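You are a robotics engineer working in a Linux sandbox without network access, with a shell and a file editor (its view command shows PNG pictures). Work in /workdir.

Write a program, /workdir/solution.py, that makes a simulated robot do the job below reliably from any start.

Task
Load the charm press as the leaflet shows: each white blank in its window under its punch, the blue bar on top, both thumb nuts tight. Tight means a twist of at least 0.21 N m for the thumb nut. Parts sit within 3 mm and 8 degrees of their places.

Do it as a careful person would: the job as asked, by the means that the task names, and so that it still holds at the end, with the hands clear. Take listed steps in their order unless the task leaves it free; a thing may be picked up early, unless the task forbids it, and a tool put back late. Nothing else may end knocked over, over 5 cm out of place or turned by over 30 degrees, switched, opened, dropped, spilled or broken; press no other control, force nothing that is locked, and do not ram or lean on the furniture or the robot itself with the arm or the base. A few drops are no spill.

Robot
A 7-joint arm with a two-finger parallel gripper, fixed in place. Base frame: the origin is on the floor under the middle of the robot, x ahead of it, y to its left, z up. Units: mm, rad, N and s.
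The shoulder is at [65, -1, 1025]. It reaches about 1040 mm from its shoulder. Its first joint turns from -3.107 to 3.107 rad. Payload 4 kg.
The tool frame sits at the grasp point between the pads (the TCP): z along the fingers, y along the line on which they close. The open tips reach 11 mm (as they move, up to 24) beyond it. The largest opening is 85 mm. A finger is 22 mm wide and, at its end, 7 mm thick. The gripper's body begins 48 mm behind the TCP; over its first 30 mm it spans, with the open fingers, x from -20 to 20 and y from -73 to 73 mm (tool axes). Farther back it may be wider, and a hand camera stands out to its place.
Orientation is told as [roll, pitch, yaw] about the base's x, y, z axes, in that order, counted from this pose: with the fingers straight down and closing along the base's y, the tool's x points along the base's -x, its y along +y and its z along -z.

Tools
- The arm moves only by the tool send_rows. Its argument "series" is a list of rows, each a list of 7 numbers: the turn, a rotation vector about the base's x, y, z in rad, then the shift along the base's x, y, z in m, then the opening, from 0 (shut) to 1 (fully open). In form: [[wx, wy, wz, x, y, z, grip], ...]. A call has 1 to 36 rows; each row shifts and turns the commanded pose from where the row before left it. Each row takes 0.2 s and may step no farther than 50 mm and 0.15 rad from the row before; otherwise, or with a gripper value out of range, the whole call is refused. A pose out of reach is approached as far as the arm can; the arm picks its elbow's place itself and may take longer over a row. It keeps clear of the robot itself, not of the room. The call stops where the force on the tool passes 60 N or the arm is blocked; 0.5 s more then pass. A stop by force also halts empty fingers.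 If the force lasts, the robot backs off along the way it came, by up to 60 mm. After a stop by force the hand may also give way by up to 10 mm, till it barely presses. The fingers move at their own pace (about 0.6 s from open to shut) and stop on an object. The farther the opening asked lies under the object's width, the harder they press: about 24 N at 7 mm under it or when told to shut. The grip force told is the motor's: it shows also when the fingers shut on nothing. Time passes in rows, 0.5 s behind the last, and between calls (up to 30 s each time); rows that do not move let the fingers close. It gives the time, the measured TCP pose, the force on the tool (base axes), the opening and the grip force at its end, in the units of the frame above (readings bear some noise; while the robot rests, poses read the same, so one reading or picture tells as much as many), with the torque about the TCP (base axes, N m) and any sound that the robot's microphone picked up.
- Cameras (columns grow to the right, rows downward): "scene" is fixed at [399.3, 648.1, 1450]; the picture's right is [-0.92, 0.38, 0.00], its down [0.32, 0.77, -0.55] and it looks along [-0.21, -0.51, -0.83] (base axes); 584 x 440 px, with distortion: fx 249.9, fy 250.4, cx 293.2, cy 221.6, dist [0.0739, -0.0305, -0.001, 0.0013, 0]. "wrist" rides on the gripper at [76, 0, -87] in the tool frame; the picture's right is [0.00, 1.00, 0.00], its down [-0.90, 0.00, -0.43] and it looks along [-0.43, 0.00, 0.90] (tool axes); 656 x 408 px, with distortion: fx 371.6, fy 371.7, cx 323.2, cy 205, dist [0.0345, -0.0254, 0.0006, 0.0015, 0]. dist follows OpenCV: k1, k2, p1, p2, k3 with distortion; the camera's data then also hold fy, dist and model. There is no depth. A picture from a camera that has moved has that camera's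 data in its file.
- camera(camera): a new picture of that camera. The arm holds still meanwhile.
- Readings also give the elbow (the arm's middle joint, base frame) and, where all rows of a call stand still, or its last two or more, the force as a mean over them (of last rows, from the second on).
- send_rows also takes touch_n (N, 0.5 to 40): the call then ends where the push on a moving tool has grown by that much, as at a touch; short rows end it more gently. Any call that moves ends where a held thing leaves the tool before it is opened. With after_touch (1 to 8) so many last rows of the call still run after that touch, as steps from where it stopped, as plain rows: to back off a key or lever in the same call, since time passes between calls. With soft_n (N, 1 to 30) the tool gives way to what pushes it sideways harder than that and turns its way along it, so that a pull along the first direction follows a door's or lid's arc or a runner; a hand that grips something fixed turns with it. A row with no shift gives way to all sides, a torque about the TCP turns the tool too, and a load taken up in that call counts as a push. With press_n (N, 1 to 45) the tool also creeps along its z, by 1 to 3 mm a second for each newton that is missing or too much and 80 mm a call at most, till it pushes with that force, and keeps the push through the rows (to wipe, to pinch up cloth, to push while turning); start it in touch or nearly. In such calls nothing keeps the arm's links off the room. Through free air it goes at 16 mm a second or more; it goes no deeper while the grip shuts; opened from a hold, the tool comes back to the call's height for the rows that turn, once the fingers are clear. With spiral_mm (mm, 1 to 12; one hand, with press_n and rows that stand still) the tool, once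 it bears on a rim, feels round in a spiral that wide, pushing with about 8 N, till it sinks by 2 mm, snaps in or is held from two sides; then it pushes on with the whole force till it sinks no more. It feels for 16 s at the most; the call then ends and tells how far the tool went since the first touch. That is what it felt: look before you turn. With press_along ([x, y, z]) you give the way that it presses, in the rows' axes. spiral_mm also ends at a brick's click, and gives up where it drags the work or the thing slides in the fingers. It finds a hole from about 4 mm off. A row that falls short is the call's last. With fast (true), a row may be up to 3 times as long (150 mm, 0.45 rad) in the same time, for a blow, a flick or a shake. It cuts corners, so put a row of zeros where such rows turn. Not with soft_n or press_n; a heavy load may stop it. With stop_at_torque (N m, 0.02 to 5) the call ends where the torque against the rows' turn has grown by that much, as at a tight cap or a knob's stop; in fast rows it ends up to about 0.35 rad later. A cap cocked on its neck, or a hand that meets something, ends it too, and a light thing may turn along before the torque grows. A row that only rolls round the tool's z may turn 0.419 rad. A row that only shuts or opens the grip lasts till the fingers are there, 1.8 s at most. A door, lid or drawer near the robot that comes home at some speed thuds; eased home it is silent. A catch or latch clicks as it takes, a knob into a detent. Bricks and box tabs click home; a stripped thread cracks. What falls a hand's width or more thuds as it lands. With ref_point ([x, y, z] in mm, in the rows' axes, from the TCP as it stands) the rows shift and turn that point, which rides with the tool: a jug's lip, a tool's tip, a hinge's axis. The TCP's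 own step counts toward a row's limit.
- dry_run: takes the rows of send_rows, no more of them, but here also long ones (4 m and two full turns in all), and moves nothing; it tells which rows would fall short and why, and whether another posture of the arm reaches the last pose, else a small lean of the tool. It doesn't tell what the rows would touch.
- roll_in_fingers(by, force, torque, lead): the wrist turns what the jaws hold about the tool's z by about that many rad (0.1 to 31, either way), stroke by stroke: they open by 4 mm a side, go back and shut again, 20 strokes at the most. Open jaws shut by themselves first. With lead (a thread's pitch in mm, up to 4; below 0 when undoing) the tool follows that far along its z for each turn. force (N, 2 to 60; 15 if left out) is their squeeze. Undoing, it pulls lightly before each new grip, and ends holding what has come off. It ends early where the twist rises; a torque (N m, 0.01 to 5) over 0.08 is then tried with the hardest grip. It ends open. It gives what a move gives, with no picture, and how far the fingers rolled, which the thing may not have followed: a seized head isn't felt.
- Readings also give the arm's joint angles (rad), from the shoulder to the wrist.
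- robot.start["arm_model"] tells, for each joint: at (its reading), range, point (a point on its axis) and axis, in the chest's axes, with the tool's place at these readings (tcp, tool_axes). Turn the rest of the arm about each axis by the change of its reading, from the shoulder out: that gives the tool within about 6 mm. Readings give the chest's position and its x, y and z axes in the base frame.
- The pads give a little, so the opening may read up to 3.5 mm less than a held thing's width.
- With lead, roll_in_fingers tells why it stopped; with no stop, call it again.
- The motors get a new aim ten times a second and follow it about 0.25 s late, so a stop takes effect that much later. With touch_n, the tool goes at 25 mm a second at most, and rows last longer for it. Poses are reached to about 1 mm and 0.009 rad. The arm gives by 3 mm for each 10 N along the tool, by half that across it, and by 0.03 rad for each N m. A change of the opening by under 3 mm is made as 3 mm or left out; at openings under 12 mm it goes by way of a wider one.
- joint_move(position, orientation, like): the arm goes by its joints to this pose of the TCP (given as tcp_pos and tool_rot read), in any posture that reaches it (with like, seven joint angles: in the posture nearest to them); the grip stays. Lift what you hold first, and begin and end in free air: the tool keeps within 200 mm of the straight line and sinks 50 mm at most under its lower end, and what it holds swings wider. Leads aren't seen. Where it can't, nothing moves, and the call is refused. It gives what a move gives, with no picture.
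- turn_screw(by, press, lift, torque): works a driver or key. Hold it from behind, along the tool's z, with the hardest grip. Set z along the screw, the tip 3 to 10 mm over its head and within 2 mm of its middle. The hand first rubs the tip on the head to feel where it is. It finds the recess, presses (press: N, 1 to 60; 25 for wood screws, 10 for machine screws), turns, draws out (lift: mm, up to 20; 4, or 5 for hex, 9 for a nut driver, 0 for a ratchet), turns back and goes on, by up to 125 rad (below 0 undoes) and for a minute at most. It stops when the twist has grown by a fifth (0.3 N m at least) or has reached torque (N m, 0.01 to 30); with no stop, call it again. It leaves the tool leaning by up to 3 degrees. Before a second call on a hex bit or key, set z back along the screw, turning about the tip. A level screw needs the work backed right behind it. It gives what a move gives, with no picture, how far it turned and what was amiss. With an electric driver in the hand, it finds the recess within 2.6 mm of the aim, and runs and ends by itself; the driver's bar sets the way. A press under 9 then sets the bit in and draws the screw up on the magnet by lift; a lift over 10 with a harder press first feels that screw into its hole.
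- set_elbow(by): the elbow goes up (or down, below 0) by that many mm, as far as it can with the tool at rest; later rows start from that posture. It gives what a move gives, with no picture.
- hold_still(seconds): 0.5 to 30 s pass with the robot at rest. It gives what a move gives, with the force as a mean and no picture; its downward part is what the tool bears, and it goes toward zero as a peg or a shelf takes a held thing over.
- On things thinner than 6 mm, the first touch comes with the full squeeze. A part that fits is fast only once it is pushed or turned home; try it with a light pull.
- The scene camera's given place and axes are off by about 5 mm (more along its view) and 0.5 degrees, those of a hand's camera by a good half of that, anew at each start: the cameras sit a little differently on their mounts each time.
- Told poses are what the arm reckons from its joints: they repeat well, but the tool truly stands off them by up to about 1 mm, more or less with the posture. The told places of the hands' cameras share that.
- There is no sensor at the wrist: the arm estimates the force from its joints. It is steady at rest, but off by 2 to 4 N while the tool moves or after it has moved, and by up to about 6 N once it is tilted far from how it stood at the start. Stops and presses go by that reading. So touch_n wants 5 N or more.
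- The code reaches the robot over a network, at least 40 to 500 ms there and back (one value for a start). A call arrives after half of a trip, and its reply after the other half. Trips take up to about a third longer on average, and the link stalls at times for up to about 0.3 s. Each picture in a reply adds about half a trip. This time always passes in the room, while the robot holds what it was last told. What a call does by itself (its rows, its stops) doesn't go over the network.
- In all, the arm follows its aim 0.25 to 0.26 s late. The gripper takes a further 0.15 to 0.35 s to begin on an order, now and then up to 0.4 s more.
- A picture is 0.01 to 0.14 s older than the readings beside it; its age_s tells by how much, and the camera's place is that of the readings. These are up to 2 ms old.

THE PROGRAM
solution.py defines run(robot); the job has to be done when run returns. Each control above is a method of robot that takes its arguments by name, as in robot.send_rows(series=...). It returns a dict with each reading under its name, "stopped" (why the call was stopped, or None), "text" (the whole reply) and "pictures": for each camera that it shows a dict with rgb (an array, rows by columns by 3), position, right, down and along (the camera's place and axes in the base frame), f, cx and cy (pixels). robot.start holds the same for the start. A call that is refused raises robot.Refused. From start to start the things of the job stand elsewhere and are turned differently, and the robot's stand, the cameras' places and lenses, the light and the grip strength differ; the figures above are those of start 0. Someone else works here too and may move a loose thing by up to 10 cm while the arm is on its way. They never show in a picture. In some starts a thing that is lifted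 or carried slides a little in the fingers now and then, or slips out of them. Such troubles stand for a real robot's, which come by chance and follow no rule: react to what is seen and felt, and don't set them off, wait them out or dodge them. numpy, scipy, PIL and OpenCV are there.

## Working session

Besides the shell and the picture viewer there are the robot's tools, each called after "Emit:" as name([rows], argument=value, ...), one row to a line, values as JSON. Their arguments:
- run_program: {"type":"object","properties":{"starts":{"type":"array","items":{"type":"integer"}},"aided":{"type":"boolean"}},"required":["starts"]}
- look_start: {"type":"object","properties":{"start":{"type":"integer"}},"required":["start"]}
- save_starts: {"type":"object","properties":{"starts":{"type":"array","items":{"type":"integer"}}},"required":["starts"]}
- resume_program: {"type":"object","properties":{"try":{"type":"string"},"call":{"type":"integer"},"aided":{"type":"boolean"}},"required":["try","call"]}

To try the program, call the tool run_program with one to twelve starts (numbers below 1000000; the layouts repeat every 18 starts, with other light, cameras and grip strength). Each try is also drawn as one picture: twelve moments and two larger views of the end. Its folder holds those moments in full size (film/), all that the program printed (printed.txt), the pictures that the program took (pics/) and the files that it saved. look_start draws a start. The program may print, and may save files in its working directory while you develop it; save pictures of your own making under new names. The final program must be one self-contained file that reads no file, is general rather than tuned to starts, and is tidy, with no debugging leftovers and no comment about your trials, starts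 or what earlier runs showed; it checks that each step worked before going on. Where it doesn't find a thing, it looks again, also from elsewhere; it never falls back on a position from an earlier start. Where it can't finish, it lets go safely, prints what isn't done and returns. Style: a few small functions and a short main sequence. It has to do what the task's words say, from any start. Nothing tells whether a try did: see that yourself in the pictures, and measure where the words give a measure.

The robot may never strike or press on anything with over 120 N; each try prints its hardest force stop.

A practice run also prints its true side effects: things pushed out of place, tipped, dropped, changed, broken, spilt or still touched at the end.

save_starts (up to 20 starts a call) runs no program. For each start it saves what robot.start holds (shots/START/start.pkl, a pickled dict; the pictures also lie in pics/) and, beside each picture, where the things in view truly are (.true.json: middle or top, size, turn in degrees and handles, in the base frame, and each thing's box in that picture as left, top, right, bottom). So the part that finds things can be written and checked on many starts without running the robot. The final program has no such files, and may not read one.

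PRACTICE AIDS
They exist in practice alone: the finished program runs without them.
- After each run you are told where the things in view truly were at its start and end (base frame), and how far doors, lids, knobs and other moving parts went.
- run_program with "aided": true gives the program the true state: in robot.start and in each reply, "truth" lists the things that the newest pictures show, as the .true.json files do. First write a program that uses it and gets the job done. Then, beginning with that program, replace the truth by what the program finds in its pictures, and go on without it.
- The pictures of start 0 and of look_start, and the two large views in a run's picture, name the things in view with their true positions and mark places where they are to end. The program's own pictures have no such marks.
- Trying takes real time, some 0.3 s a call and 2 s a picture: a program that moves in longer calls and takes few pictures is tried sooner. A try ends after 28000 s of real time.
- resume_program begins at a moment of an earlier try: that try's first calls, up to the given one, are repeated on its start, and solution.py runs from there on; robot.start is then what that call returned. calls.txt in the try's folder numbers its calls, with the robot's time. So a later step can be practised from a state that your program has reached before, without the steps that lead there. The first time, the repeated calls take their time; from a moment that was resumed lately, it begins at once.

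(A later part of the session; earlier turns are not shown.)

```bash
cd /workdir; ls -la . dev runs | head -80; cat solution.py
```

```text
.:
total 32
drwxr-xr-x  7 agent agent 4096 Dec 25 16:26 .
drwxr-xr-x 22 root  root  4096 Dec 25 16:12 ..
drwxr-xr-x  2 agent agent 4096 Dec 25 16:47 dev
drwxr-xr-x  2 agent agent 4096 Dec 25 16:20 pics
drwxr-xr-x 23 agent agent 4096 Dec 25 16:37 runs
drwxr-xr-x 20 agent agent 4096 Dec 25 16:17 shots
-rw-r--r--  1 agent agent 3562 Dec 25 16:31 solution.py
drwxr-xr-x  3 agent agent 4096 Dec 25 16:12 start0

dev:
total 832
drwxr-xr-x 2 agent agent   4096 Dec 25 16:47 .
drwxr-xr-x 7 agent agent   4096 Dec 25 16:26 ..
-rw-r--r-- 1 agent agent 766163 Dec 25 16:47 O.pkl
-rw-r--r-- 1 agent agent    787 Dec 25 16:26 c1.py
-rw-r--r-- 1 agent agent   1528 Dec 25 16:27 c2.py
-rw-r--r-- 1 agent agent    268 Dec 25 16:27 c3.py
-rw-r--r-- 1 agent agent    507 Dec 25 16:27 c4.py
-rw-r--r-- 1 agent agent   3859 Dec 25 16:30 c5.py
-rw-r--r-- 1 agent agent   1521 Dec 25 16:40 col.py
-rw-r--r-- 1 agent agent    931 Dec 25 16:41 f1.py
-rw-r--r-- 1 agent agent   3350 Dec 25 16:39 lib.py
-rw-r--r-- 1 agent agent   1265 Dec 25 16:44 t1.py
-rw-r--r-- 1 agent agent   1905 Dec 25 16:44 t2.py
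-rw-r--r-- 1 agent agent   1658 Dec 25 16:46 t3.py
-rw-r--r-- 1 agent agent    870 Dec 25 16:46 t3r.py
-rw-r--r-- 1 agent agent  17859 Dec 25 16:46 vision.py
-rw-r--r-- 1 agent agent    240 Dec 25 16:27 x15.npy

runs:
total 92
drwxr-xr-x 23 agent agent 4096 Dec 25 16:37 .
drwxr-xr-x  7 agent agent 4096 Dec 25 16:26 ..
drwxr-xr-x  3 agent agent 4096 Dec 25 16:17 002_start1
drwxr-xr-x  4 agent agent 4096 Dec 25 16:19 003_start15
drwxr-xr-x  4 agent agent 4096 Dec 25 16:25 004_start15
drwxr-xr-x  4 agent agent 4096 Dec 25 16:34 005_start4
drwxr-xr-x  4 agent agent 4096 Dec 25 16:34 005_start9
drwxr-xr-x  4 agent agent 4096 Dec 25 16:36 006_start0
drwxr-xr-x  4 agent agent 4096 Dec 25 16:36 006_start1
drwxr-xr-x  4 agent agent 4096 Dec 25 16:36 006_start2
drwxr-xr-x  4 agent agent 4096 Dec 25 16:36 006_start3
drwxr-xr-x  4 agent agent 4096 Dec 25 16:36 006_start5
drwxr-xr-x  4 agent agent 4096 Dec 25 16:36 006_start6
drwxr-xr-x  4 agent agent 4096 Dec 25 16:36 006_start7
drwxr-xr-x  4 agent agent 4096 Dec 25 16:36 006_start8
drwxr-xr-x  4 agent agent 4096 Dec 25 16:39 007_start10
drwxr-xr-x  4 agent agent 4096 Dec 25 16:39 007_start11
drwxr-xr-x  4 agent agent 4096 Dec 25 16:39 007_start12
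drwxr-xr-x  4 agent agent 4096 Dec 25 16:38 007_start13
drwxr-xr-x  4 agent agent 4096 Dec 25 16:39 007_start14
drwxr-xr-x  4 agent agent 4096 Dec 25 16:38 007_start15
drwxr-xr-x  4 agent agent 4096 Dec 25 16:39 007_start16
drwxr-xr-x  4 agent agent 4096 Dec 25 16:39 007_start17
import numpy as np, cv2, json, pickle
from scipy.spatial.transform import Rotation as Rot
R0=np.diag([-1.,1,-1])
MR=Rot.from_rotvec([-0.3478004,-0.34878575,1.54324764]).as_matrix(); Mt=np.array([76.47,-.37,-85.87])
def turn(a): return Rot.from_rotvec([a[1],a[2],0])*Rot.from_rotvec([0,0,a[0]])
class Arm:
    def __init__(s,robot):
        s.r=robot; s.last=robot.start; s.g=1.0; s.out=[]
    def home(s,p):
        az=np.arctan2(p[1],p[0]-60)
        s.last=s.r.joint_move(position=list(map(float,p)),orientation=[0,0,np.pi],like=[az,.4,0,1.5,0,1.2,-az])
        s.p=np.array(p,float); s.a=np.array([-np.pi,0,0]); print('home',s.last['time_s'],s.last['joint angles'],s.last['tcp_pos'])
    def go(s,p,a,g=None,**kw):
        if g is not None: s.g=g
        p=np.array(p,float); a=np.array(a,float); d=p-s.p
        n=int(max(1,np.ceil(np.linalg.norm(d)/40),np.ceil(np.linalg.norm(a-s.a)/0.14)))
        Rs=[turn(s.a+(a-s.a)*i/n) for i in range(n+1)]
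        rows=[[*(Rs[i+1]*Rs[i].inv()).as_rotvec(),*(d/n/1000),s.g] for i in range(n)]
        for i in range(0,n,36):
            s.last=s.r.send_rows(series=[list(map(float,r)) for r in rows[i:i+36]],**kw)
        s.p=p; s.a=a; L=s.last
        if np.linalg.norm(L['tcp_pos']-p)>3.5:
            print('short',p,a,L['text']); s.p=np.array(L['tcp_pos'])
    def snap(s,tag):
        r=s.r.camera(camera='wrist'); r['read']=s.last; r['tag']=tag; r['a']=s.a; s.out.append(r)
    def aim(s,target,dist,a):
        R=turn(a).as_matrix()@R0
        s.go(np.array(target)-dist*(R@MR[:,2])-R@Mt,a)
def base_xy(p):
    rgb=p['rgb'].astype(float)+1; K=np.array([[p['f'],0,p['cx']],[0,p['fy'],p['cy']],[0,0,1]])
    m=((rgb[...,1]>rgb[...,0]*1.08)&(rgb[...,1]>rgb[...,2]*.95)&(rgb[...,1]>25)).astype(np.uint8)
    m=cv2.morphologyEx(m,cv2.MORPH_OPEN,np.ones((3,3)))
    n,l,st,c=cv2.connectedComponentsWithStats(m); o=[]
    for i in range(1,n):
        x=cv2.undistortPoints(c[i].reshape(1,1,2),K,p['dist']).ravel(); r=p['right']*x[0]+p['down']*x[1]+p['along']; P=p['position']+r*(745-p['position'][2])/r[2]
        if 400<P[0]<750 and abs(P[1])<400 and r[2]<0: o.append((st[i,4],*P[:2]))
    return np.array(max(o)[1:]) if o else np.array([590,120.])
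def run(robot):
    a=Arm(robot); B=base_xy(robot.start['pictures']['scene']); print(B)
    a.home([B[0]-130,B[1],1050])
    T={}
    for dy in [310,90,-130,-350]:
        a.aim([B[0]-15,B[1]+dy,735],380,[-np.pi,0,-.44]); a.snap('survey')
    for yaw,d in [(-np.pi/2,290),(-np.pi,230),(-1.5*np.pi,290)]:
        a.aim([*B,745],d,[yaw,0,0]); a.snap('cal')
    for r in a.out:
        for t in r['truth']: T[t['name']+(str(t['centre'][:2]) if 'nut' in t['name'] else '')]=t
    for t in sorted(T.values(),key=lambda t:t['centre'][1]):
        if not any(k in t['name'] for k in('blank','punch','nut','bar','die','anvil')): continue
        c=np.array(t['centre'][:2]); az=np.arctan2(c[1],c[0]-60); long=t['size'][0]>100
        ys=[np.radians(t['yaw'])+k*np.pi for k in range(-4,3)]; ys=[y for y in ys if az-2*np.pi+.3<y<az-.3]
        y=min(ys,key=lambda y:-np.cos(y)*(c[0]-B[0])/100+abs(y-a.a[0])*.1)
        p=c-(40 if long else 0)*np.array([np.cos(y),np.sin(y)])
        ex=max(0,np.hypot(p[0]-60,p[1])-690)/310; lean=ex*np.array([np.sin(az),-np.cos(az)])
        if c[0]>B[0]+60: a.go([*(p-60*np.array([np.cos(az),np.sin(az)])),875],[y,*lean])
        a.go([*p,865],[y,*lean]); a.snap(t['name'])
        if c[0]>B[0]+60: a.go([*(p-60*np.array([np.cos(az),np.sin(az)])),875],[y,*lean])
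    print(a.last['joint angles'])
    pickle.dump(a.out,open('views.pkl','wb'))
```

```bash
cd /workdir/dev; cat vision.py; cat lib.py; cat t3.py
```

```text
"""Load the charm press: pad, die plate, blanks, punches, clamp bar and two thumb nuts.

Lengths are in mm, angles in rad. A pose is a 4 x 4 matrix; a part's origin is the middle of its
underside, its x runs from the heart's end of the press to the star's end.
"""
import cv2
import numpy as np
from numpy import pi
from numpy.linalg import inv, norm
from scipy.optimize import least_squares
from scipy.spatial.transform import Rotation


# ---------------------------------------------------------------- geometry

def pose_of(shift=(0, 0, 0), turn=(0, 0, 0)):
    pose = np.eye(4)
    pose[:3, :3], pose[:3, 3] = Rotation.from_rotvec(turn).as_matrix(), shift
    return pose


def flat(x=0, y=0, z=0, yaw=0):
    return pose_of((x, y, z), (0, 0, yaw))


def apply(pose, points):
    return np.asarray(points, float) @ pose[:3, :3].T + pose[:3, 3]


def yaw_of(pose):
    return np.arctan2(pose[1, 0], pose[0, 0])


def wrap(angle, period=2 * pi):
    return (angle + period / 2) % period - period / 2


def lifted(points, z):
    return np.c_[points, np.broadcast_to(z, len(points))]


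def box(length, width, x=0, y=0):
    return np.array([(1, 1), (-1, 1), (-1, -1), (1, -1)]) * (length / 2, width / 2) + (x, y)


def ring(radii, x=0, y=0):
    """A polygon with corners at these radii, evenly spread, the first one on the y axis."""
    angle = np.arange(len(radii)) * 2 * pi / len(radii)
    return np.c_[-np.sin(angle), np.cos(angle)] * np.array(radii)[:, None] + (x, y)


def mirrored(half, x=0):
    half = np.array(half, float)
    return np.r_[half, half[-2:0:-1] * (-1, 1)] + (x, 0)


def five_fold(half_arm):
    arm = lifted(mirrored(half_arm), 0)
    return np.concatenate([apply(flat(yaw=k * 2 * pi / 5), arm)[:, :2] for k in range(5)])


def along_edge(polygon, step):
    """Evenly spread points on a counter-clockwise polygon, and their outward normals."""
    sides = np.roll(polygon, -1, 0) - polygon
    lengths = norm(sides, axis=1)
    ends = np.cumsum(lengths)
    count = max(int(ends[-1] / step), 24)
    way = (np.arange(count) + 0.5) * ends[-1] / count
    side = np.searchsorted(ends, way)
    tangent = sides[side] / lengths[side, None]
    return polygon[side] + tangent * (way - ends[side] + lengths[side])[:, None], tangent[:, ::-1] * (1, -1)


class Shape:
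    """A prism with through holes. It looks the same after a turn by `period`."""

    def __init__(self, outline, height, colour=None, holes=(), period=2 * pi):
        self.outline, self.height, self.colour, self.holes, self.period = outline, height, colour, holes, period
        self.radius = norm(outline, axis=1).max()
        self.long = self.radius > 50
        edges = [along_edge(outline, 3 if self.long else 1.5)]
        edges += [(p, -n) for p, n in (along_edge(hole, 2) for hole in holes)]
        self.rim, self.normals = (np.concatenate(e) for e in zip(*edges))
        self.outer = np.arange(len(self.rim)) < len(edges[0][0])
        self.reach = int(self.radius) + 30
        solid = self.drawn([outline], 0.5, 4 * self.reach)
        self.gaps = (cv2.distanceTransform(1 - solid, cv2.DIST_L2, 5) - cv2.distanceTransform(solid, cv2.DIST_L2, 5)) / 2

    @staticmethod
    def drawn(polygons, scale, size):
        corners = [np.int32((p / scale + size // 2) * 16) for p in polygons]
        return cv2.fillPoly(np.zeros((size + 1, size + 1), np.uint8), corners, 1, shift=4)

    def gap(self, points):
        """How far points in the shape's own frame lie outside its outline (told up to 30 mm)."""
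        cell = np.clip(np.rint((points[..., :2] + self.reach) * 2).astype(int), 0, 4 * self.reach)
        return np.minimum(self.gaps[cell[..., 1], cell[..., 0]], 30)

    def edges(self, eye):
        """The edge points seen from eye (own frame), their normals, and which are not mere creases."""
        top, foot = lifted(self.rim, self.height - 0.4), lifted(self.rim, 0.5)
        facing = self.outer & (((eye[:2] - self.rim) * self.normals).sum(1) > 0)
        climb = (eye - foot) / (eye[2] - foot[:, 2:])
        hidden = np.any([self.gap(foot + climb * self.height * k) < -0.5 for k in (0.3, 0.6, 1)], axis=0)
        shown = facing & ~hidden
        normals = lifted(np.r_[self.normals, self.normals[shown]], 0)
        return np.r_[top, foot[shown]], normals, np.r_[~facing, shown[shown]]


# ---------------------------------------------------------------- the kit

HEART = mirrored([(0, -17), (2.7, -16.1), (7, -12.2), (12.1, -7.1), (16.4, -2.4), (19.2, 2.4), (20.1, 7.6), (19.1, 11.6),
                  (16.5, 14.8), (13.9, 16.5), (11.3, 16.9), (7.8, 16.3), (4.5, 14.4), (1.7, 11), (0, 9.8)])
BEAR = mirrored([(0, -18.2), (7.5, -17.4), (11.8, -16.2), (17.2, -13.6), (20.5, -9.3), (22.4, -3.2), (22, 0.1), (20.6, 5.4),
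                 (22.4, 11), (21.4, 15.3), (18.9, 17.5), (15.5, 18.3), (11.9, 16.9), (9.1, 12.7), (5.2, 13.1), (0, 13.8)])
STAR = five_fold([(6.7, 9.3), (4.8, 11.8), (2.9, 15.6), (1.5, 18.5), (0, 19.8)])
WINDOWS = [
    mirrored([(0, -18.7), (9.4, -11.2), (18.5, -1.2), (20.6, 9), (14, 16.6), (5.6, 15.2), (0, 9.7)], -50.7),
    mirrored([(0, -17.4), (10.1, -16.3), (19.2, -11.3), (22.9, -2.1), (21.4, 5.8), (23.1, 10.9), (21.3, 17.4), (15.9, 20.1),
              (11, 17.6), (8.7, 14.5), (0, 14.9)]),
    ring([21, 12] * 5, 50.7)]
STUD_X = 88.7
STUD_HOLES = [ring([6.4] * 24, -STUD_X), ring([7.9] * 24, STUD_X)]

BASE = Shape(box(218.8, 89.5), 10.3, "green", period=pi)
SHAPES = {
    "anvil pad": Shape(box(148, 48), 12, "black", period=pi),
    "die plate": Shape(box(207.6, 51.8), 14, "white", WINDOWS + STUD_HOLES),
    "star blank": Shape(STAR, 9, "white", period=2 * pi / 5),
    "bear blank": Shape(BEAR, 9, "white"),
    "heart blank": Shape(HEART, 9, "white"),
    "star punch": Shape(STAR, 22, "yellow", period=2 * pi / 5),
    "bear punch": Shape(BEAR, 22, "red"),
    "heart punch": Shape(HEART, 22, "pink"),
    "clamp bar": Shape(box(208, 32), 12, "blue", STUD_HOLES),
    "thumb nut": Shape(ring([14.8] * 36), 14, "brass", [ring([4.2] * 24)], period=pi / 18),
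}

# Colours as ranges against the wood next to them: paler, yellower, brighter (log ratios).
COLOURS = {
    "white": ((0.15, 0.5), (-0.09, 0.09), (-0.55, 9)),
    "black": ((0.15, 0.5), (-0.12, 0.1), (-9, -0.1)),
    "green": ((0.22, 0.75), (0.07, 0.5), (-9, 0)),
    "blue": ((0.62, 9), (0.05, 0.6), (-9, 9)),
    "pink": ((0.05, 0.5), (-0.75, -0.15), (-0.85, 9)),
    "red": ((-0.6, 0.3), (-9, -0.55), (-9, -0.15)),
    "yellow": ((-9, -0.42), (0.14, 9), (-9, 9)),
    "brass": ((-0.7, 0.2), (0.08, 0.4), (-9, 9)),
}


# ---------------------------------------------------------------- pictures

def tip_reach(width):
    """How far the fingertips reach beyond the TCP at this opening."""
    return np.sqrt(56.8 ** 2 - (width / 2 - 5.5) ** 2) - 32.1


def sample(image, pixels):
    grid = np.float32(pixels).reshape(len(pixels), -1, 2)
    values = cv2.remap(image, grid, None, cv2.INTER_LINEAR)
    return values.reshape(pixels.shape[:-1] + image.shape[2:])


class View:
    """One picture with its camera; `free` marks the pixels that nothing known hides."""

    def __init__(self, picture):
        self.image = cv2.GaussianBlur(np.float32(picture["rgb"]), (0, 0), 0.6)
        self.focus, self.middle = np.array([picture["f"], picture["fy"]]), np.array([picture["cx"], picture["cy"]])
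        self.dist = np.array(picture["dist"], float)
        axes = np.array([picture["right"], picture["down"], picture["along"]], float).T
        self.told = self.camera = pose_of(picture["position"], Rotation.from_matrix(axes).as_rotvec())
        self.free = np.pad(np.ones(np.array(self.image.shape[:2]) - 6, np.float32), 3)
        red, green, blue = np.log(cv2.GaussianBlur(self.image, (0, 0), 0.8) + 4).transpose(2, 0, 1)
        red, blue = red - green, blue - green
        self.tones = np.dstack([0.88 * blue - 0.48 * red, -0.88 * red - 0.48 * blue, green])

    def project(self, points):
        local = (points - self.camera[:3, 3]) @ self.camera[:3, :3]
        x, y = np.moveaxis(np.clip(local[..., :2] / np.maximum(local[..., 2:], 1), -1.6, 1.6), -1, 0)
        k1, k2, p1, p2, k3 = self.dist
        r2 = x * x + y * y
        gain = 1 + r2 * (k1 + r2 * (k2 + r2 * k3))
        bent = np.stack([x * gain + 2 * p1 * x * y + p2 * (r2 + 2 * x * x),
                         y * gain + 2 * p2 * x * y + p1 * (r2 + 2 * y * y)], -1)
        return bent * self.focus + self.middle

    def hide(self, points):
        hull = cv2.convexHull(np.int32(self.project(points)))
        cv2.fillConvexPoly(self.free, hull, 0)
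        cv2.polylines(self.free, [hull], True, 0, 5)

    def hide_fingers(self, tool, width):
        for side in (-1, 1):
            for half, inner, outer, front, back in ((11, 0, 7.5, 0, 45), (9, 5, 17, 7, 45), (20, 2, 24, 40, 60),
                                                    (16, 15, 75, 42, 70)):
                self.hide(apply(tool, [(x, side * (width / 2 + y), tip_reach(width) - z)
                                       for x in (-half, half) for y in (inner, outer) for z in (front, back)]))

    def balance(self, wood):
        """Count the tones from those of the wood nearby."""
        plain = np.float32((np.abs(self.tones - wood) < (0.14, 0.08, 0.8)).all(2)) * self.free
        layers = cv2.resize(np.dstack([(self.tones - wood) * plain[..., None], plain]), None, fx=0.125, fy=0.125,
                            interpolation=cv2.INTER_AREA)
        layers = cv2.resize(cv2.GaussianBlur(layers, (0, 0), 6), plain.shape[::-1])
        self.tones = self.tones - wood - layers[..., :3] / (layers[..., 3:] + 0.01)

    def votes(self, colour):
        """Per pixel: 1 in this colour, -1 in another, 0 where hidden."""
        low, high = np.array(COLOURS[colour]).T
        return np.float32(2 * ((self.tones > low) & (self.tones < high)).all(2) - 1) * self.free

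    def snap(self, points, tangents, radius):
        """The image edges within radius pixels of these model points: place, direction across, weight."""
        pixels = self.project(points)
        along = self.project(points + tangents * 0.5) - pixels
        along /= norm(along, axis=1, keepdims=True) + 1e-9
        across = along[:, ::-1] * (1, -1)
        steps = np.arange(-radius - 1, radius + 1.1, 0.5)
        line = pixels[:, None] + steps[:, None] * across[:, None]
        profile = sum(sample(self.image, line + k * along[:, None]) for k in (-1, 0, 1)) / 3
        slope = norm(profile[:, 2:] - profile[:, :-2], axis=2) * (sample(self.free, line[:, 1:-1]) > 0.99)
        before, here, after, steps = slope[:, :-2], slope[:, 1:-1], slope[:, 2:], steps[2:-2]
        peaks = here * (here >= before) * (here >= after) * (before * after > 0)
        best = np.arange(len(points)), np.argmax(peaks * np.exp(-(steps / radius) ** 2), axis=1)
        bend = np.minimum(before[best] - 2 * here[best] + after[best], -1e-6)
        offset = steps[best[1]] + np.clip(0.25 * (before[best] - after[best]) / bend, -0.25, 0.25)
        return pixels + across * offset[:, None], across, np.clip((peaks[best] - 3) / 8, 0, 1)

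    def shape_edges(self, shape, pose):
        """The shape's edge points that show in this picture (own frame), their tangents, and which are sharp."""
        points, normals, sharp = shape.edges(apply(inv(pose), self.camera[:3, 3]))
        shown = sample(self.free, self.project(apply(pose, points))) > 0.99
        return points[shown], np.cross((0, 0, 1), normals[shown]), sharp[shown]


def misfit(view, points, target):
    pixels, across, weight = target
    return ((view.project(points) - pixels) * across).sum(1) * weight


def fit(view, shape, pose, slack=(5, 5, 0, 0, 0, 0.2), radii=(5, 3, 2, 2)):
    """Pull a pose onto the picture's edges. Returns it with the share of its edges that are there."""
    slack = np.array(slack, float)
    loose, change = slack > 0, np.zeros(6)
    middle = flat(z=shape.height / 2)

    def moved(values):
        change[loose] = values * slack[loose]
        return pose @ middle @ pose_of(change[:3], change[3:]) @ inv(middle)

    values = np.zeros(loose.sum())
    for radius in radii:
        now = moved(values)
        points, tangents, sharp = view.shape_edges(shape, now)
        if sharp.sum() < 20:
            return pose, 0.0
        target = view.snap(apply(now, points), tangents @ now[:3, :3].T, radius)
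        values = least_squares(lambda v: np.r_[misfit(view, apply(moved(v), points), target), v], values,
                               loss="cauchy", f_scale=0.25 * radius, max_nfev=8).x
    now = moved(values)
    error = misfit(view, apply(now, points), (*target[:2], 1))
    return now, float(np.mean((target[2] * np.exp(-(error / 1.3) ** 2))[sharp]))


def contrast(view, votes, shape, pose, shifts):
    """How well the colour's border follows the shape's outline at this pose, for each shift (base frame)."""
    points, normals, sharp = shape.edges(apply(inv(pose), view.camera[:3, 3]))
    inner, outer = (sample(votes, view.project(apply(pose, (points + normals * way)[sharp]) + shifts[:, None]))
                    for way in (-1.5, 1.5))
    return (inner - outer).mean(1) / 2


def colour_peaks(view, votes, shape, table, count):
    """The flat poses at which the colour best fills the shape and leaves its surroundings bare."""
    scale, size = 2.5, 2 * int(shape.radius / 2.5 + 5)
    eye, look = view.camera[:3, 3], view.camera[:3, 2]
    middle = eye + look * (table - eye[2]) / look[2]
    steps = np.arange(-1, 1, scale / (eye[2] - table)) * (eye[2] - table)
    grid = np.dstack(np.broadcast_arrays(middle[0] + steps, middle[1] + steps[:, None], table + shape.height * 0.6))
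    plan = sample(votes, view.project(grid))
    yaws = np.arange(0, min(shape.period, pi), pi / (45 if shape.long else 4))
    scores = []
    for yaw in yaws:
        solid = shape.drawn([apply(flat(yaw=yaw), lifted(shape.outline, 0))[:, :2]], scale, size)
        border = cv2.dilate(solid, cv2.getStructuringElement(cv2.MORPH_ELLIPSE, (9, 9))) - solid
        scores.append(cv2.filter2D(plan, -1, solid / solid.sum() - border / border.sum(), borderType=cv2.BORDER_CONSTANT))
    best, turn = np.max(scores, 0), np.argmax(scores, 0)
    for _ in range(count):
        row, column = np.unravel_index(best.argmax(), best.shape)
        if best[row, column] < 0.6:
            return
        yield flat(*grid[row, column, :2], table, yaws[turn[row, column]])
        cv2.circle(best, (int(column), int(row)), int(0.8 * shape.radius / scale) + 3, 0, -1)


def search(view, shape, table, count=4):
    """The places where the shape lies on the table in this picture, as (score, pose), best first."""
    votes, found = view.votes(shape.colour), []
    shifts = lifted(np.mgrid[-6:6.1:1.5, -6:6.1:1.5].reshape(2, -1).T, 0)
    for seed in colour_peaks(view, votes, shape, table, count):
        options = []
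        for half in np.arange(0, shape.period, pi) if shape.long else [0]:
            turns = half + np.arange(-0.06, 0.07, 0.02) if shape.long else np.arange(0, shape.period, pi / 24)
            scores = np.array([contrast(view, votes, shape, seed @ flat(yaw=turn), shifts) for turn in turns])
            turn, shift = np.unravel_index(scores.argmax(), scores.shape)
            pose, support = fit(view, shape, flat(*shifts[shift]) @ seed @ flat(yaw=turns[turn]), radii=(3, 2, 2))
            options.append((support * max(contrast(view, votes, shape, pose, np.zeros((1, 3)))[0], 0) ** 0.5, pose))
        found.append(max(options, key=lambda option: option[0]))
    return sorted(found, key=lambda option: -option[0])


# ---------------------------------------------------------------- calibration

FINGER=[11.4,9.5,-1.6,-0.55,0]
def finger_edges(width):
    """Points and tangents on the fingers' outlines as the hand camera sees them (tool frame)."""
    points, tangents = [], []
    xn,xf,dz,dy,_=FINGER
    for side in (-1, 1):
        y, z = side * (width / 2+dy), tip_reach(width)+dz
        for start, end in (((8, y, z), (-7, y, z)), ((-xf, y, z - 5), (-xf, y, z - 22)), ((xn, y + side * 2, z), (xn, y + side * 5.5, z))):
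            points.append(np.linspace(start, end, 8))
            tangents.append(np.tile(np.subtract(end, start) / norm(np.subtract(end, start)), (8, 1)))
    return np.concatenate(points), np.concatenate(tangents)


def calibrate(views, mount, width, base):
    """Fit the camera's true seat and the press's pose to the outlines of the press and of the fingers."""
    slack = np.array([3, 3, 3, 0.01, 0.01, 0.01, 50, 50, 50, 0.2])
    fingers, finger_tangents = finger_edges(width)
    tools = [view.told @ inv(mount) for view in views]

    def settle(values):
        change = values * slack
        seat = pose_of(change[:3], change[3:6])
        for view in views:
            view.camera = view.told @ seat
        return seat, base @ flat(*change[6:])

    def misfits(values):
        press = settle(values)[1]
        return np.concatenate([values] + [misfit(view, apply(press if tool is None else tool, points), target)
                                          for view, tool, points, target in terms])

    values = np.zeros(10)
    for radius in (24, 16, 10, 6, 4, 3, 2, 2):
        press, terms = settle(values)[1], []
        for view, tool in zip(views, tools):
            terms.append((view, tool, fingers, view.snap(apply(tool, fingers), finger_tangents @ tool[:3, :3].T, radius)))
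            points, tangents, sharp = view.shape_edges(BASE, press)
            if radius>3: points,tangents=points[sharp],tangents[sharp]
            if len(points) > 40:
                terms.append((view, None, points, view.snap(apply(press, points), tangents @ press[:3, :3].T, min(radius, 10))))
        values = least_squares(misfits, values, loss="cauchy", f_scale=0.25 * radius, max_nfev=10).x
    calibrate.terms=terms; calibrate.res=misfits(values)
    return settle(values)
import numpy as np, cv2, pickle, json
from scipy.spatial.transform import Rotation as Rot
from scipy.optimize import least_squares
R0=np.diag([-1.,1,-1])
class View:
    def __init__(s,p,fix=np.zeros(6)):
        s.rgb=p['rgb']; s.p=p
        s.K=np.array([[p['f'],0,p['cx']],[0,p.get('fy',p['f']),p['cy']],[0,0,1]]); s.dist=np.array(p['dist'],float)
        u,_,vt=np.linalg.svd(np.array([p['right'],p['down'],p['along']],float).T)
        s.R0=u@vt; s.t0=np.array(p['position'],float); s.set(fix)
        s.img=cv2.GaussianBlur(s.rgb.astype(np.float32),(0,0),0.6)
    def set(s,fix):
        s.R=s.R0@Rot.from_rotvec(fix[3:6]).as_matrix(); s.t=s.t0+s.R0@fix[:3]; return s
    def proj(s,P):
        c=(np.asarray(P,float)-s.t)@s.R; x=c[...,0]/c[...,2]; y=c[...,1]/c[...,2]; r=x*x+y*y
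        k1,k2,p1,p2,k3=s.dist; g=1+k1*r+k2*r*r
        return np.stack([s.K[0,0]*(x*g+2*p1*x*y+p2*(r+2*x*x))+s.K[0,2],s.K[1,1]*(y*g+p1*(r+2*y*y)+2*p2*x*y)+s.K[1,2]],-1)
    def back(s,uv,z):
        x=cv2.undistortPoints(np.array(uv,float).reshape(-1,1,2),s.K,s.dist).reshape(-1,2)
        r=np.c_[x,np.ones(len(x))]@s.R.T
        return s.t+r*((z-s.t[2])/r[:,2])[:,None]
    def ortho(s,c,yaw,z,w,h,res):
        X,Y=np.meshgrid((np.arange(int(w/res))+.5)*res-w/2,h/2-(np.arange(int(h/res))+.5)*res)
        P=np.stack([c[0]+X*np.cos(yaw)-Y*np.sin(yaw),c[1]+X*np.sin(yaw)+Y*np.cos(yaw),X*0+z],-1)
        uv=s.proj(P).astype(np.float32)
        return cv2.remap(s.rgb,uv[...,0],uv[...,1],cv2.INTER_CUBIC)
def sample(img,uv):
    uv=uv.astype(np.float32); return cv2.remap(img,uv[...,0],uv[...,1],cv2.INTER_LINEAR,borderMode=cv2.BORDER_REPLICATE)
def save(n,im): cv2.imwrite('/workdir/pics/'+n+'.png',np.ascontiguousarray(im[:,:,::-1]))
def resample(poly,step):
    poly=np.asarray(poly,float); P=[];N=[]
    for a,b in zip(poly,np.roll(poly,-1,0)):
        L=np.linalg.norm(b-a); n=max(1,int(round(L/step))); d=(b-a)/L
        P+=[a+(b-a)*(i+.5)/n for i in range(n)]; N+=[[d[1],-d[0]]]*n
    return np.array(P),np.array(N)
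def rect(l,w): return np.array([[l,w],[-l,w],[-l,-w],[l,-w]])/2
def rz(a): return Rot.from_rotvec([0,0,a]).as_matrix()
def fmask(uv):
    u=np.abs(uv[:,0]-325); v=uv[:,1]
    return (u<320)&(v>4)&(v<403)&~((v>255)&(u>120)&(u<175+(v-255)*1.3))
def edges(V,P,T,r):
    uv=V.proj(P); t=V.proj(P+T*0.5)-uv; t/=np.linalg.norm(t,axis=1)[:,None]; n=np.c_[t[:,1],-t[:,0]]
    s=np.arange(-r-1,r+1.01,.5); pr=sum(sample(V.img,uv[:,None]+s[None,:,None]*n[:,None]+k*t[:,None]) for k in(-1,0,1))/3
    g=np.linalg.norm(pr[:,2:]-pr[:,:-2],axis=2); s=s[1:-1]
    pk=(g[:,1:-1]>=g[:,:-2])&(g[:,1:-1]>=g[:,2:])
    i=np.argmax(g[:,1:-1]*pk*np.exp(-(s[1:-1]/r)**2),1)+1; k=np.arange(len(i))
    a,b,c=g[k,i-1],g[k,i],g[k,i+1]; d=s[i]+.25*(a-c)/np.minimum(a-2*b+c,-1e-6)
    ok=pk[k,i-1]&(b>5)&fmask(uv)
    return uv+n*d[:,None],n,ok,b
def grid(im,w,h,res,step=10):
    im=im.copy(); ov=im.copy()
    for x in np.arange(-(w//2//step)*step,w/2,step): u=int(round((x+w/2)/res-.5)); cv2.line(ov,(u,0),(u,im.shape[0]),(0,255,255) if x else (0,0,255),1)
    for y in np.arange(-(h//2//step)*step,h/2,step): u=int(round((h/2-y)/res-.5)); cv2.line(ov,(0,u),(im.shape[1],u),(0,255,255) if y else (0,0,255),1)
    return cv2.addWeighted(im,.7,ov,.3,0)
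import glob
def data(s): return pickle.load(open(glob.glob(f'/workdir/runs/00[567]_start{s}/views.pkl')[0],'rb'))
from t1 import *
import sys
from multiprocessing import Pool
mount=pose_of([76.27,0,-85.83],[-0.3490,-0.3490,1.5427])
def load(s):
    D,Vs,Ms,_=prep(s); w=np.mean([r['read']['width'] for r in D])
    wood=np.median(np.concatenate([V.tones[:250].reshape(-1,3) for V in Vs[:4]]),0)
    V=View(D[1]['pictures']['wrist']); V.hide_fingers(V.told@inv(mount),85); V.balance(wood)
    seat,base=calibrate(Vs[:7],mount,w,search(V,BASE,735)[0][1])
    for V in Vs:
        V.camera=V.told@seat; V.hide_fingers(V.told@inv(mount),w); V.balance(wood)
    return D,Vs,seat,base
def work(s):
    cv2.setNumThreads(1)
    D,Vs,seat,base=load(s); T={}
    for r in D:
        for t in r['truth']: T[t['name'],tuple(t['centre'])]=t
    out=[]
    for i,(r,V) in enumerate(zip(D,Vs)):
        if r['tag']=='cal': continue
        for name,sh in SHAPES.items():
            if r['tag'] not in('survey',name): continue
            for sc,p in search(V,sh,base[2,3]):
                t=min((t for t in T.values() if t['name']==name),key=lambda t:norm(t['centre'][:2]-p[:2,3]))
                c=apply(p,[0,1.9*('star' in name),0]); e=c[:2]-t['centre'][:2]
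                dy=np.degrees(wrap(yaw_of(p)-np.radians(t['yaw']),sh.period))
                if 'star' in name: e=p[:2,3]+1.9*np.array([-np.sin(np.radians(t['yaw'])),np.cos(np.radians(t['yaw']))])-t['centre'][:2]
                tool=V.told@inv(mount)
                out.append(dict(s=s,i=i,tag=r['tag'],name=name,sc=sc,e=e,et=tool[:2,:2].T@e,dy=dy,t=tuple(t['centre']),p=p,z=base[2,3]))
    return out
if __name__=='__main__':
    with Pool(2) as P: O=sum(P.map(work,range(18)),[])
    pickle.dump(O,open('O.pkl','wb'))
```

View /workdir/start0/pics/000_scene.png

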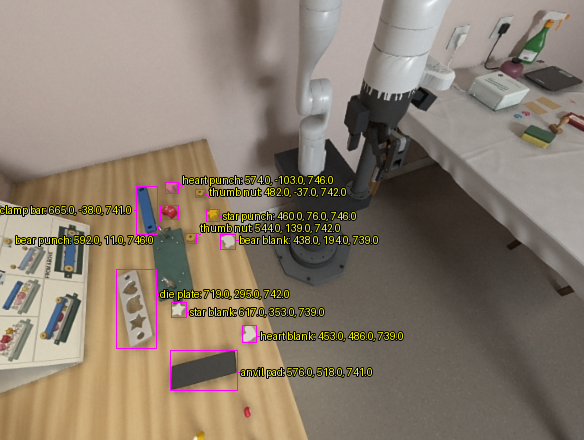

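```bash
cd /workdir; cat dev/t1.py; ls shots/0 shots/0/pics; cat shots/0/pics/*scene*.true.json | head -c 3000; ls runs/006_start0 runs/006_start0/*| head -70; cat runs/006_start0/calls.txt | head -20
```

```text
from vision import *
import vision,time,pickle
from lib import data,save
np.set_printoptions(precision=3,suppress=True,linewidth=170)
DOWN=np.diag([-1.,1,-1,1])
def told(r):
    L=r['read']; return pose_of(L['tcp_pos'],Rotation.from_euler('xyz',L['tool_rot']).as_rotvec())@DOWN
def prep(s):
    D=data(s); Vs=[View(r['pictures']['wrist']) for r in D]
    Ms=[inv(told(r))@V.told for r,V in zip(D,Vs)]
    mount=pose_of([76.45,0,-85.8],[-0.3478004,-0.34878575,1.54324764])
    return D,Vs,Ms,mount
if __name__=='__main__':
  A=[]
  for s in range(18):
    D,Vs,Ms,mount=prep(s)
    m=np.array([np.r_[M[:3,3],Rotation.from_matrix(M[:3,:3]).as_rotvec()] for M in Ms]); A+=list(m)
    wood=np.median(np.concatenate([V.tones[:250].reshape(-1,3) for V in Vs[:4]]),0)
    V=View(D[1]['pictures']['wrist']); V.hide_fingers(V.told@inv(mount),85); V.balance(wood); t=time.time()
    f=search(V,BASE,735); t1=time.time()
    seat,base=calibrate(Vs[:7],mount,np.mean([r['read']['width'] for r in D]),f[0][1])
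    print(s,np.median(m,0)[:3],'%.2f'%f[0][0],seat[:3,3],Rotation.from_matrix(seat[:3,:3]).as_rotvec()*1e3,base[:3,3],'%.2f'%np.degrees(yaw_of(base)),'%.2f %.1f %.1f'%(np.median(np.abs(calibrate.res)),t1-t,time.time()-t1))
  print(np.median(A,0).tolist(),np.std(A,0))
shots/0:
pics
start.pkl

shots/0/pics:
000_scene.json
000_scene.png
000_scene.true.json
000_wrist.json
000_wrist.png
000_wrist.true.json
{"time_s": 0.0, "things": [{"name": "anvil pad", "centre": [576.0, 518.0, 741.0], "size": [148.0, 48.0, 12.0], "yaw": 170.0, "tilt": 0, "foot_top_z": [735.0, 747.0], "box": [170, 350, 237, 390]}, {"name": "die plate", "centre": [719.0, 295.0, 742.0], "size": [208.0, 52.0, 14.0], "yaw": 98.0, "tilt": 0, "foot_top_z": [735.0, 749.0], "box": [116, 269, 156, 348]}, {"name": "heart blank", "centre": [453.0, 486.0, 739.0], "size": [40.0, 34.0, 9.0], "yaw": -124.0, "tilt": 0, "foot_top_z": [735.0, 744.0], "box": [242, 325, 256, 342]}, {"name": "heart punch", "centre": [574.0, -103.0, 746.0], "size": [40.0, 34.0, 22.0], "yaw": 42.0, "tilt": 0, "foot_top_z": [735.0, 757.0], "box": [165, 182, 178, 193]}, {"name": "bear blank", "centre": [438.0, 194.0, 739.0], "size": [45.0, 37.0, 9.0], "yaw": -77.0, "tilt": 0, "foot_top_z": [735.0, 744.0], "box": [220, 234, 235, 249]}, {"name": "bear punch", "centre": [592.0, 11.0, 746.0], "size": [45.0, 37.0, 22.0], "yaw": -51.0, "tilt": 0, "foot_top_z": [735.0, 757.0], "box": [160, 205, 178, 219]}, {"name": "star blank", "centre": [617.0, 353.0, 739.0], "size": [38.0, 36.0, 9.0], "yaw": -57.0, "tilt": 0, "foot_top_z": [735.0, 744.0], "box": [171, 302, 186, 317]}, {"name": "star punch", "centre": [460.0, 76.0, 746.0], "size": [38.0, 36.0, 22.0], "yaw": -176.0, "tilt": 0, "foot_top_z": [735.0, 757.0], "box": [206, 209, 219, 221]}, {"name": "clamp bar",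 "centre": [665.0, -38.0, 741.0], "size": [208.0, 32.0, 12.0], "yaw": -86.0, "tilt": 0, "foot_top_z": [735.0, 747.0], "box": [136, 186, 157, 234]}, {"name": "thumb nut", "centre": [482.0, -37.0, 742.0], "size": [30.0, 29.0, 14.0], "yaw": -138.0, "tilt": 0, "foot_top_z": [735.0, 749.0], "box": [195, 189, 205, 197]}, {"name": "thumb nut", "centre": [544.0, 139.0, 742.0], "size": [30.0, 29.0, 14.0], "yaw": -104.0, "tilt": 0, "foot_top_z": [735.0, 749.0], "box": [185, 233, 196, 243]}]}runs/006_start0/calls.txt
runs/006_start0/film.png
runs/006_start0/printed.txt
runs/006_start0/solution.py
runs/006_start0/views.pkl

runs/006_start0:
calls.txt
film
film.png
pics
printed.txt
solution.py
views.pkl

runs/006_start0/film:
00_0s.png
01_7s.png
02_12s.png
03_19s.png
04_26s.png
05_32s.png
06_32s.png
07_37s.png
08_47s.png
09_54s.png
10_61s.png
11_61s.png

runs/006_start0/pics:
000_scene.json
000_scene.png
000_wrist.json
000_wrist.png
004_wrist.json
004_wrist.png
007_wrist.json
007_wrist.png
009_wrist.json
009_wrist.png
011_wrist.json
011_wrist.png
014_wrist.json
014_wrist.png
016_wrist.json
016_wrist.png
019_wrist.json
019_wrist.png
021_wrist.json
021_wrist.png
024_wrist.json
024_wrist.png
026_wrist.json
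026_wrist.png
029_wrist.json
029_wrist.png
031_wrist.json
031_wrist.png
033_wrist.json
033_wrist.png
036_wrist.json
036_wrist.png
039_wrist.json
039_wrist.png
043_wrist.json
043_wrist.png
045_wrist.json
045_wrist.png
048_wrist.json
048_wrist.png
1 7.2 s joint_move
2 9.6 s send_rows
3 9.6 s camera
4 12.2 s send_rows
5 12.2 s camera
6 14.1 s send_rows
7 14.3 s camera
8 16.1 s send_rows
9 16.2 s camera
10 19.2 s send_rows
11 19.3 s camera
12 23.1 s send_rows
13 23.1 s camera
14 26.1 s send_rows
15 26.2 s camera
16 30.2 s send_rows
17 30.3 s camera
18 32.3 s send_rows
19 32.4 s camera
20 34.4 s send_rows
```

```bash
cd /workdir; ls -lat pics | head -40; ls runs/003_start15/pics runs/004_start15/pics
```

```text
total 11184
-rw-r--r-- 1 agent agent 1633087 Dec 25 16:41 a.png
drwxr-xr-x 7 agent agent    4096 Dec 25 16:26 ..
-rw-r--r-- 1 agent agent 1488911 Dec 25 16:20 c.png
drwxr-xr-x 2 agent agent    4096 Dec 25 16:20 .
-rw-r--r-- 1 agent agent 1603259 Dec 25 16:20 b.png
-rw-r--r-- 1 agent agent 2196203 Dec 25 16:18 m2.png
-rw-r--r-- 1 agent agent 2238995 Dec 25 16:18 m1.png
-rw-r--r-- 1 agent agent 2269190 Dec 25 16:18 m0.png
runs/003_start15/pics:
000_scene.json
000_scene.png
000_wrist.json
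000_wrist.png
002_wrist.json
002_wrist.png
004_wrist.json
004_wrist.png
007_wrist.json
007_wrist.png
009_wrist.json
009_wrist.png
011_wrist.json
011_wrist.png
014_wrist.json
014_wrist.png
016_wrist.json
016_wrist.png
018_wrist.json
018_wrist.png
021_wrist.json
021_wrist.png
023_wrist.json
023_wrist.png
025_wrist.json
025_wrist.png
028_wrist.json
028_wrist.png
030_wrist.json
030_wrist.png
032_wrist.json
032_wrist.png
035_wrist.json
035_wrist.png
037_wrist.json
037_wrist.png

runs/004_start15/pics:
000_scene.json
000_scene.png
000_wrist.json
000_wrist.png
002_wrist.json
002_wrist.png
004_wrist.json
004_wrist.png
007_wrist.json
007_wrist.png
009_wrist.json
009_wrist.png
011_wrist.json
011_wrist.png
014_wrist.json
014_wrist.png
016_wrist.json
016_wrist.png
018_wrist.json
018_wrist.png
021_wrist.json
021_wrist.png
023_wrist.json
023_wrist.png
025_wrist.json
025_wrist.png
028_wrist.json
028_wrist.png
030_wrist.json
030_wrist.png
032_wrist.json
032_wrist.png
035_wrist.json
035_wrist.png
037_wrist.json
037_wrist.png
039_wrist.json
039_wrist.png
042_wrist.json
042_wrist.png
044_wrist.json
044_wrist.png
046_wrist.json
046_wrist.png
049_wrist.json
049_wrist.png
051_wrist.json
051_wrist.png
054_wrist.json
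054_wrist.png
056_wrist.json
056_wrist.png
058_wrist.json
058_wrist.png
061_wrist.json
061_wrist.png
063_wrist.json
063_wrist.png
065_wrist.json
065_wrist.png
070_wrist.json
070_wrist.png
073_wrist.json
073_wrist.png
077_wrist.json
077_wrist.png
080_wrist.json
080_wrist.png
083_wrist.json
083_wrist.png
```

```bash
cd /workdir; python3 -c "
import cv2,glob,numpy as np
fs=sorted(glob.glob('runs/003_start15/pics/0*_wrist.png'))[1:]
ims=[cv2.resize(cv2.imread(f),None,fx=.5,fy=.5) for f in fs]
for im,f in zip(ims,fs): cv2.putText(im,f[-13:-10],(5,20),0,.6,(0,0,255),2)
while len(ims)%4: ims.append(ims[0]*0)
cv2.imwrite('pics/a.png',np.vstack([np.hstack(ims[i:i+4]) for i in range(0,len(ims),4)]))
"
```

```text
(no output)
```

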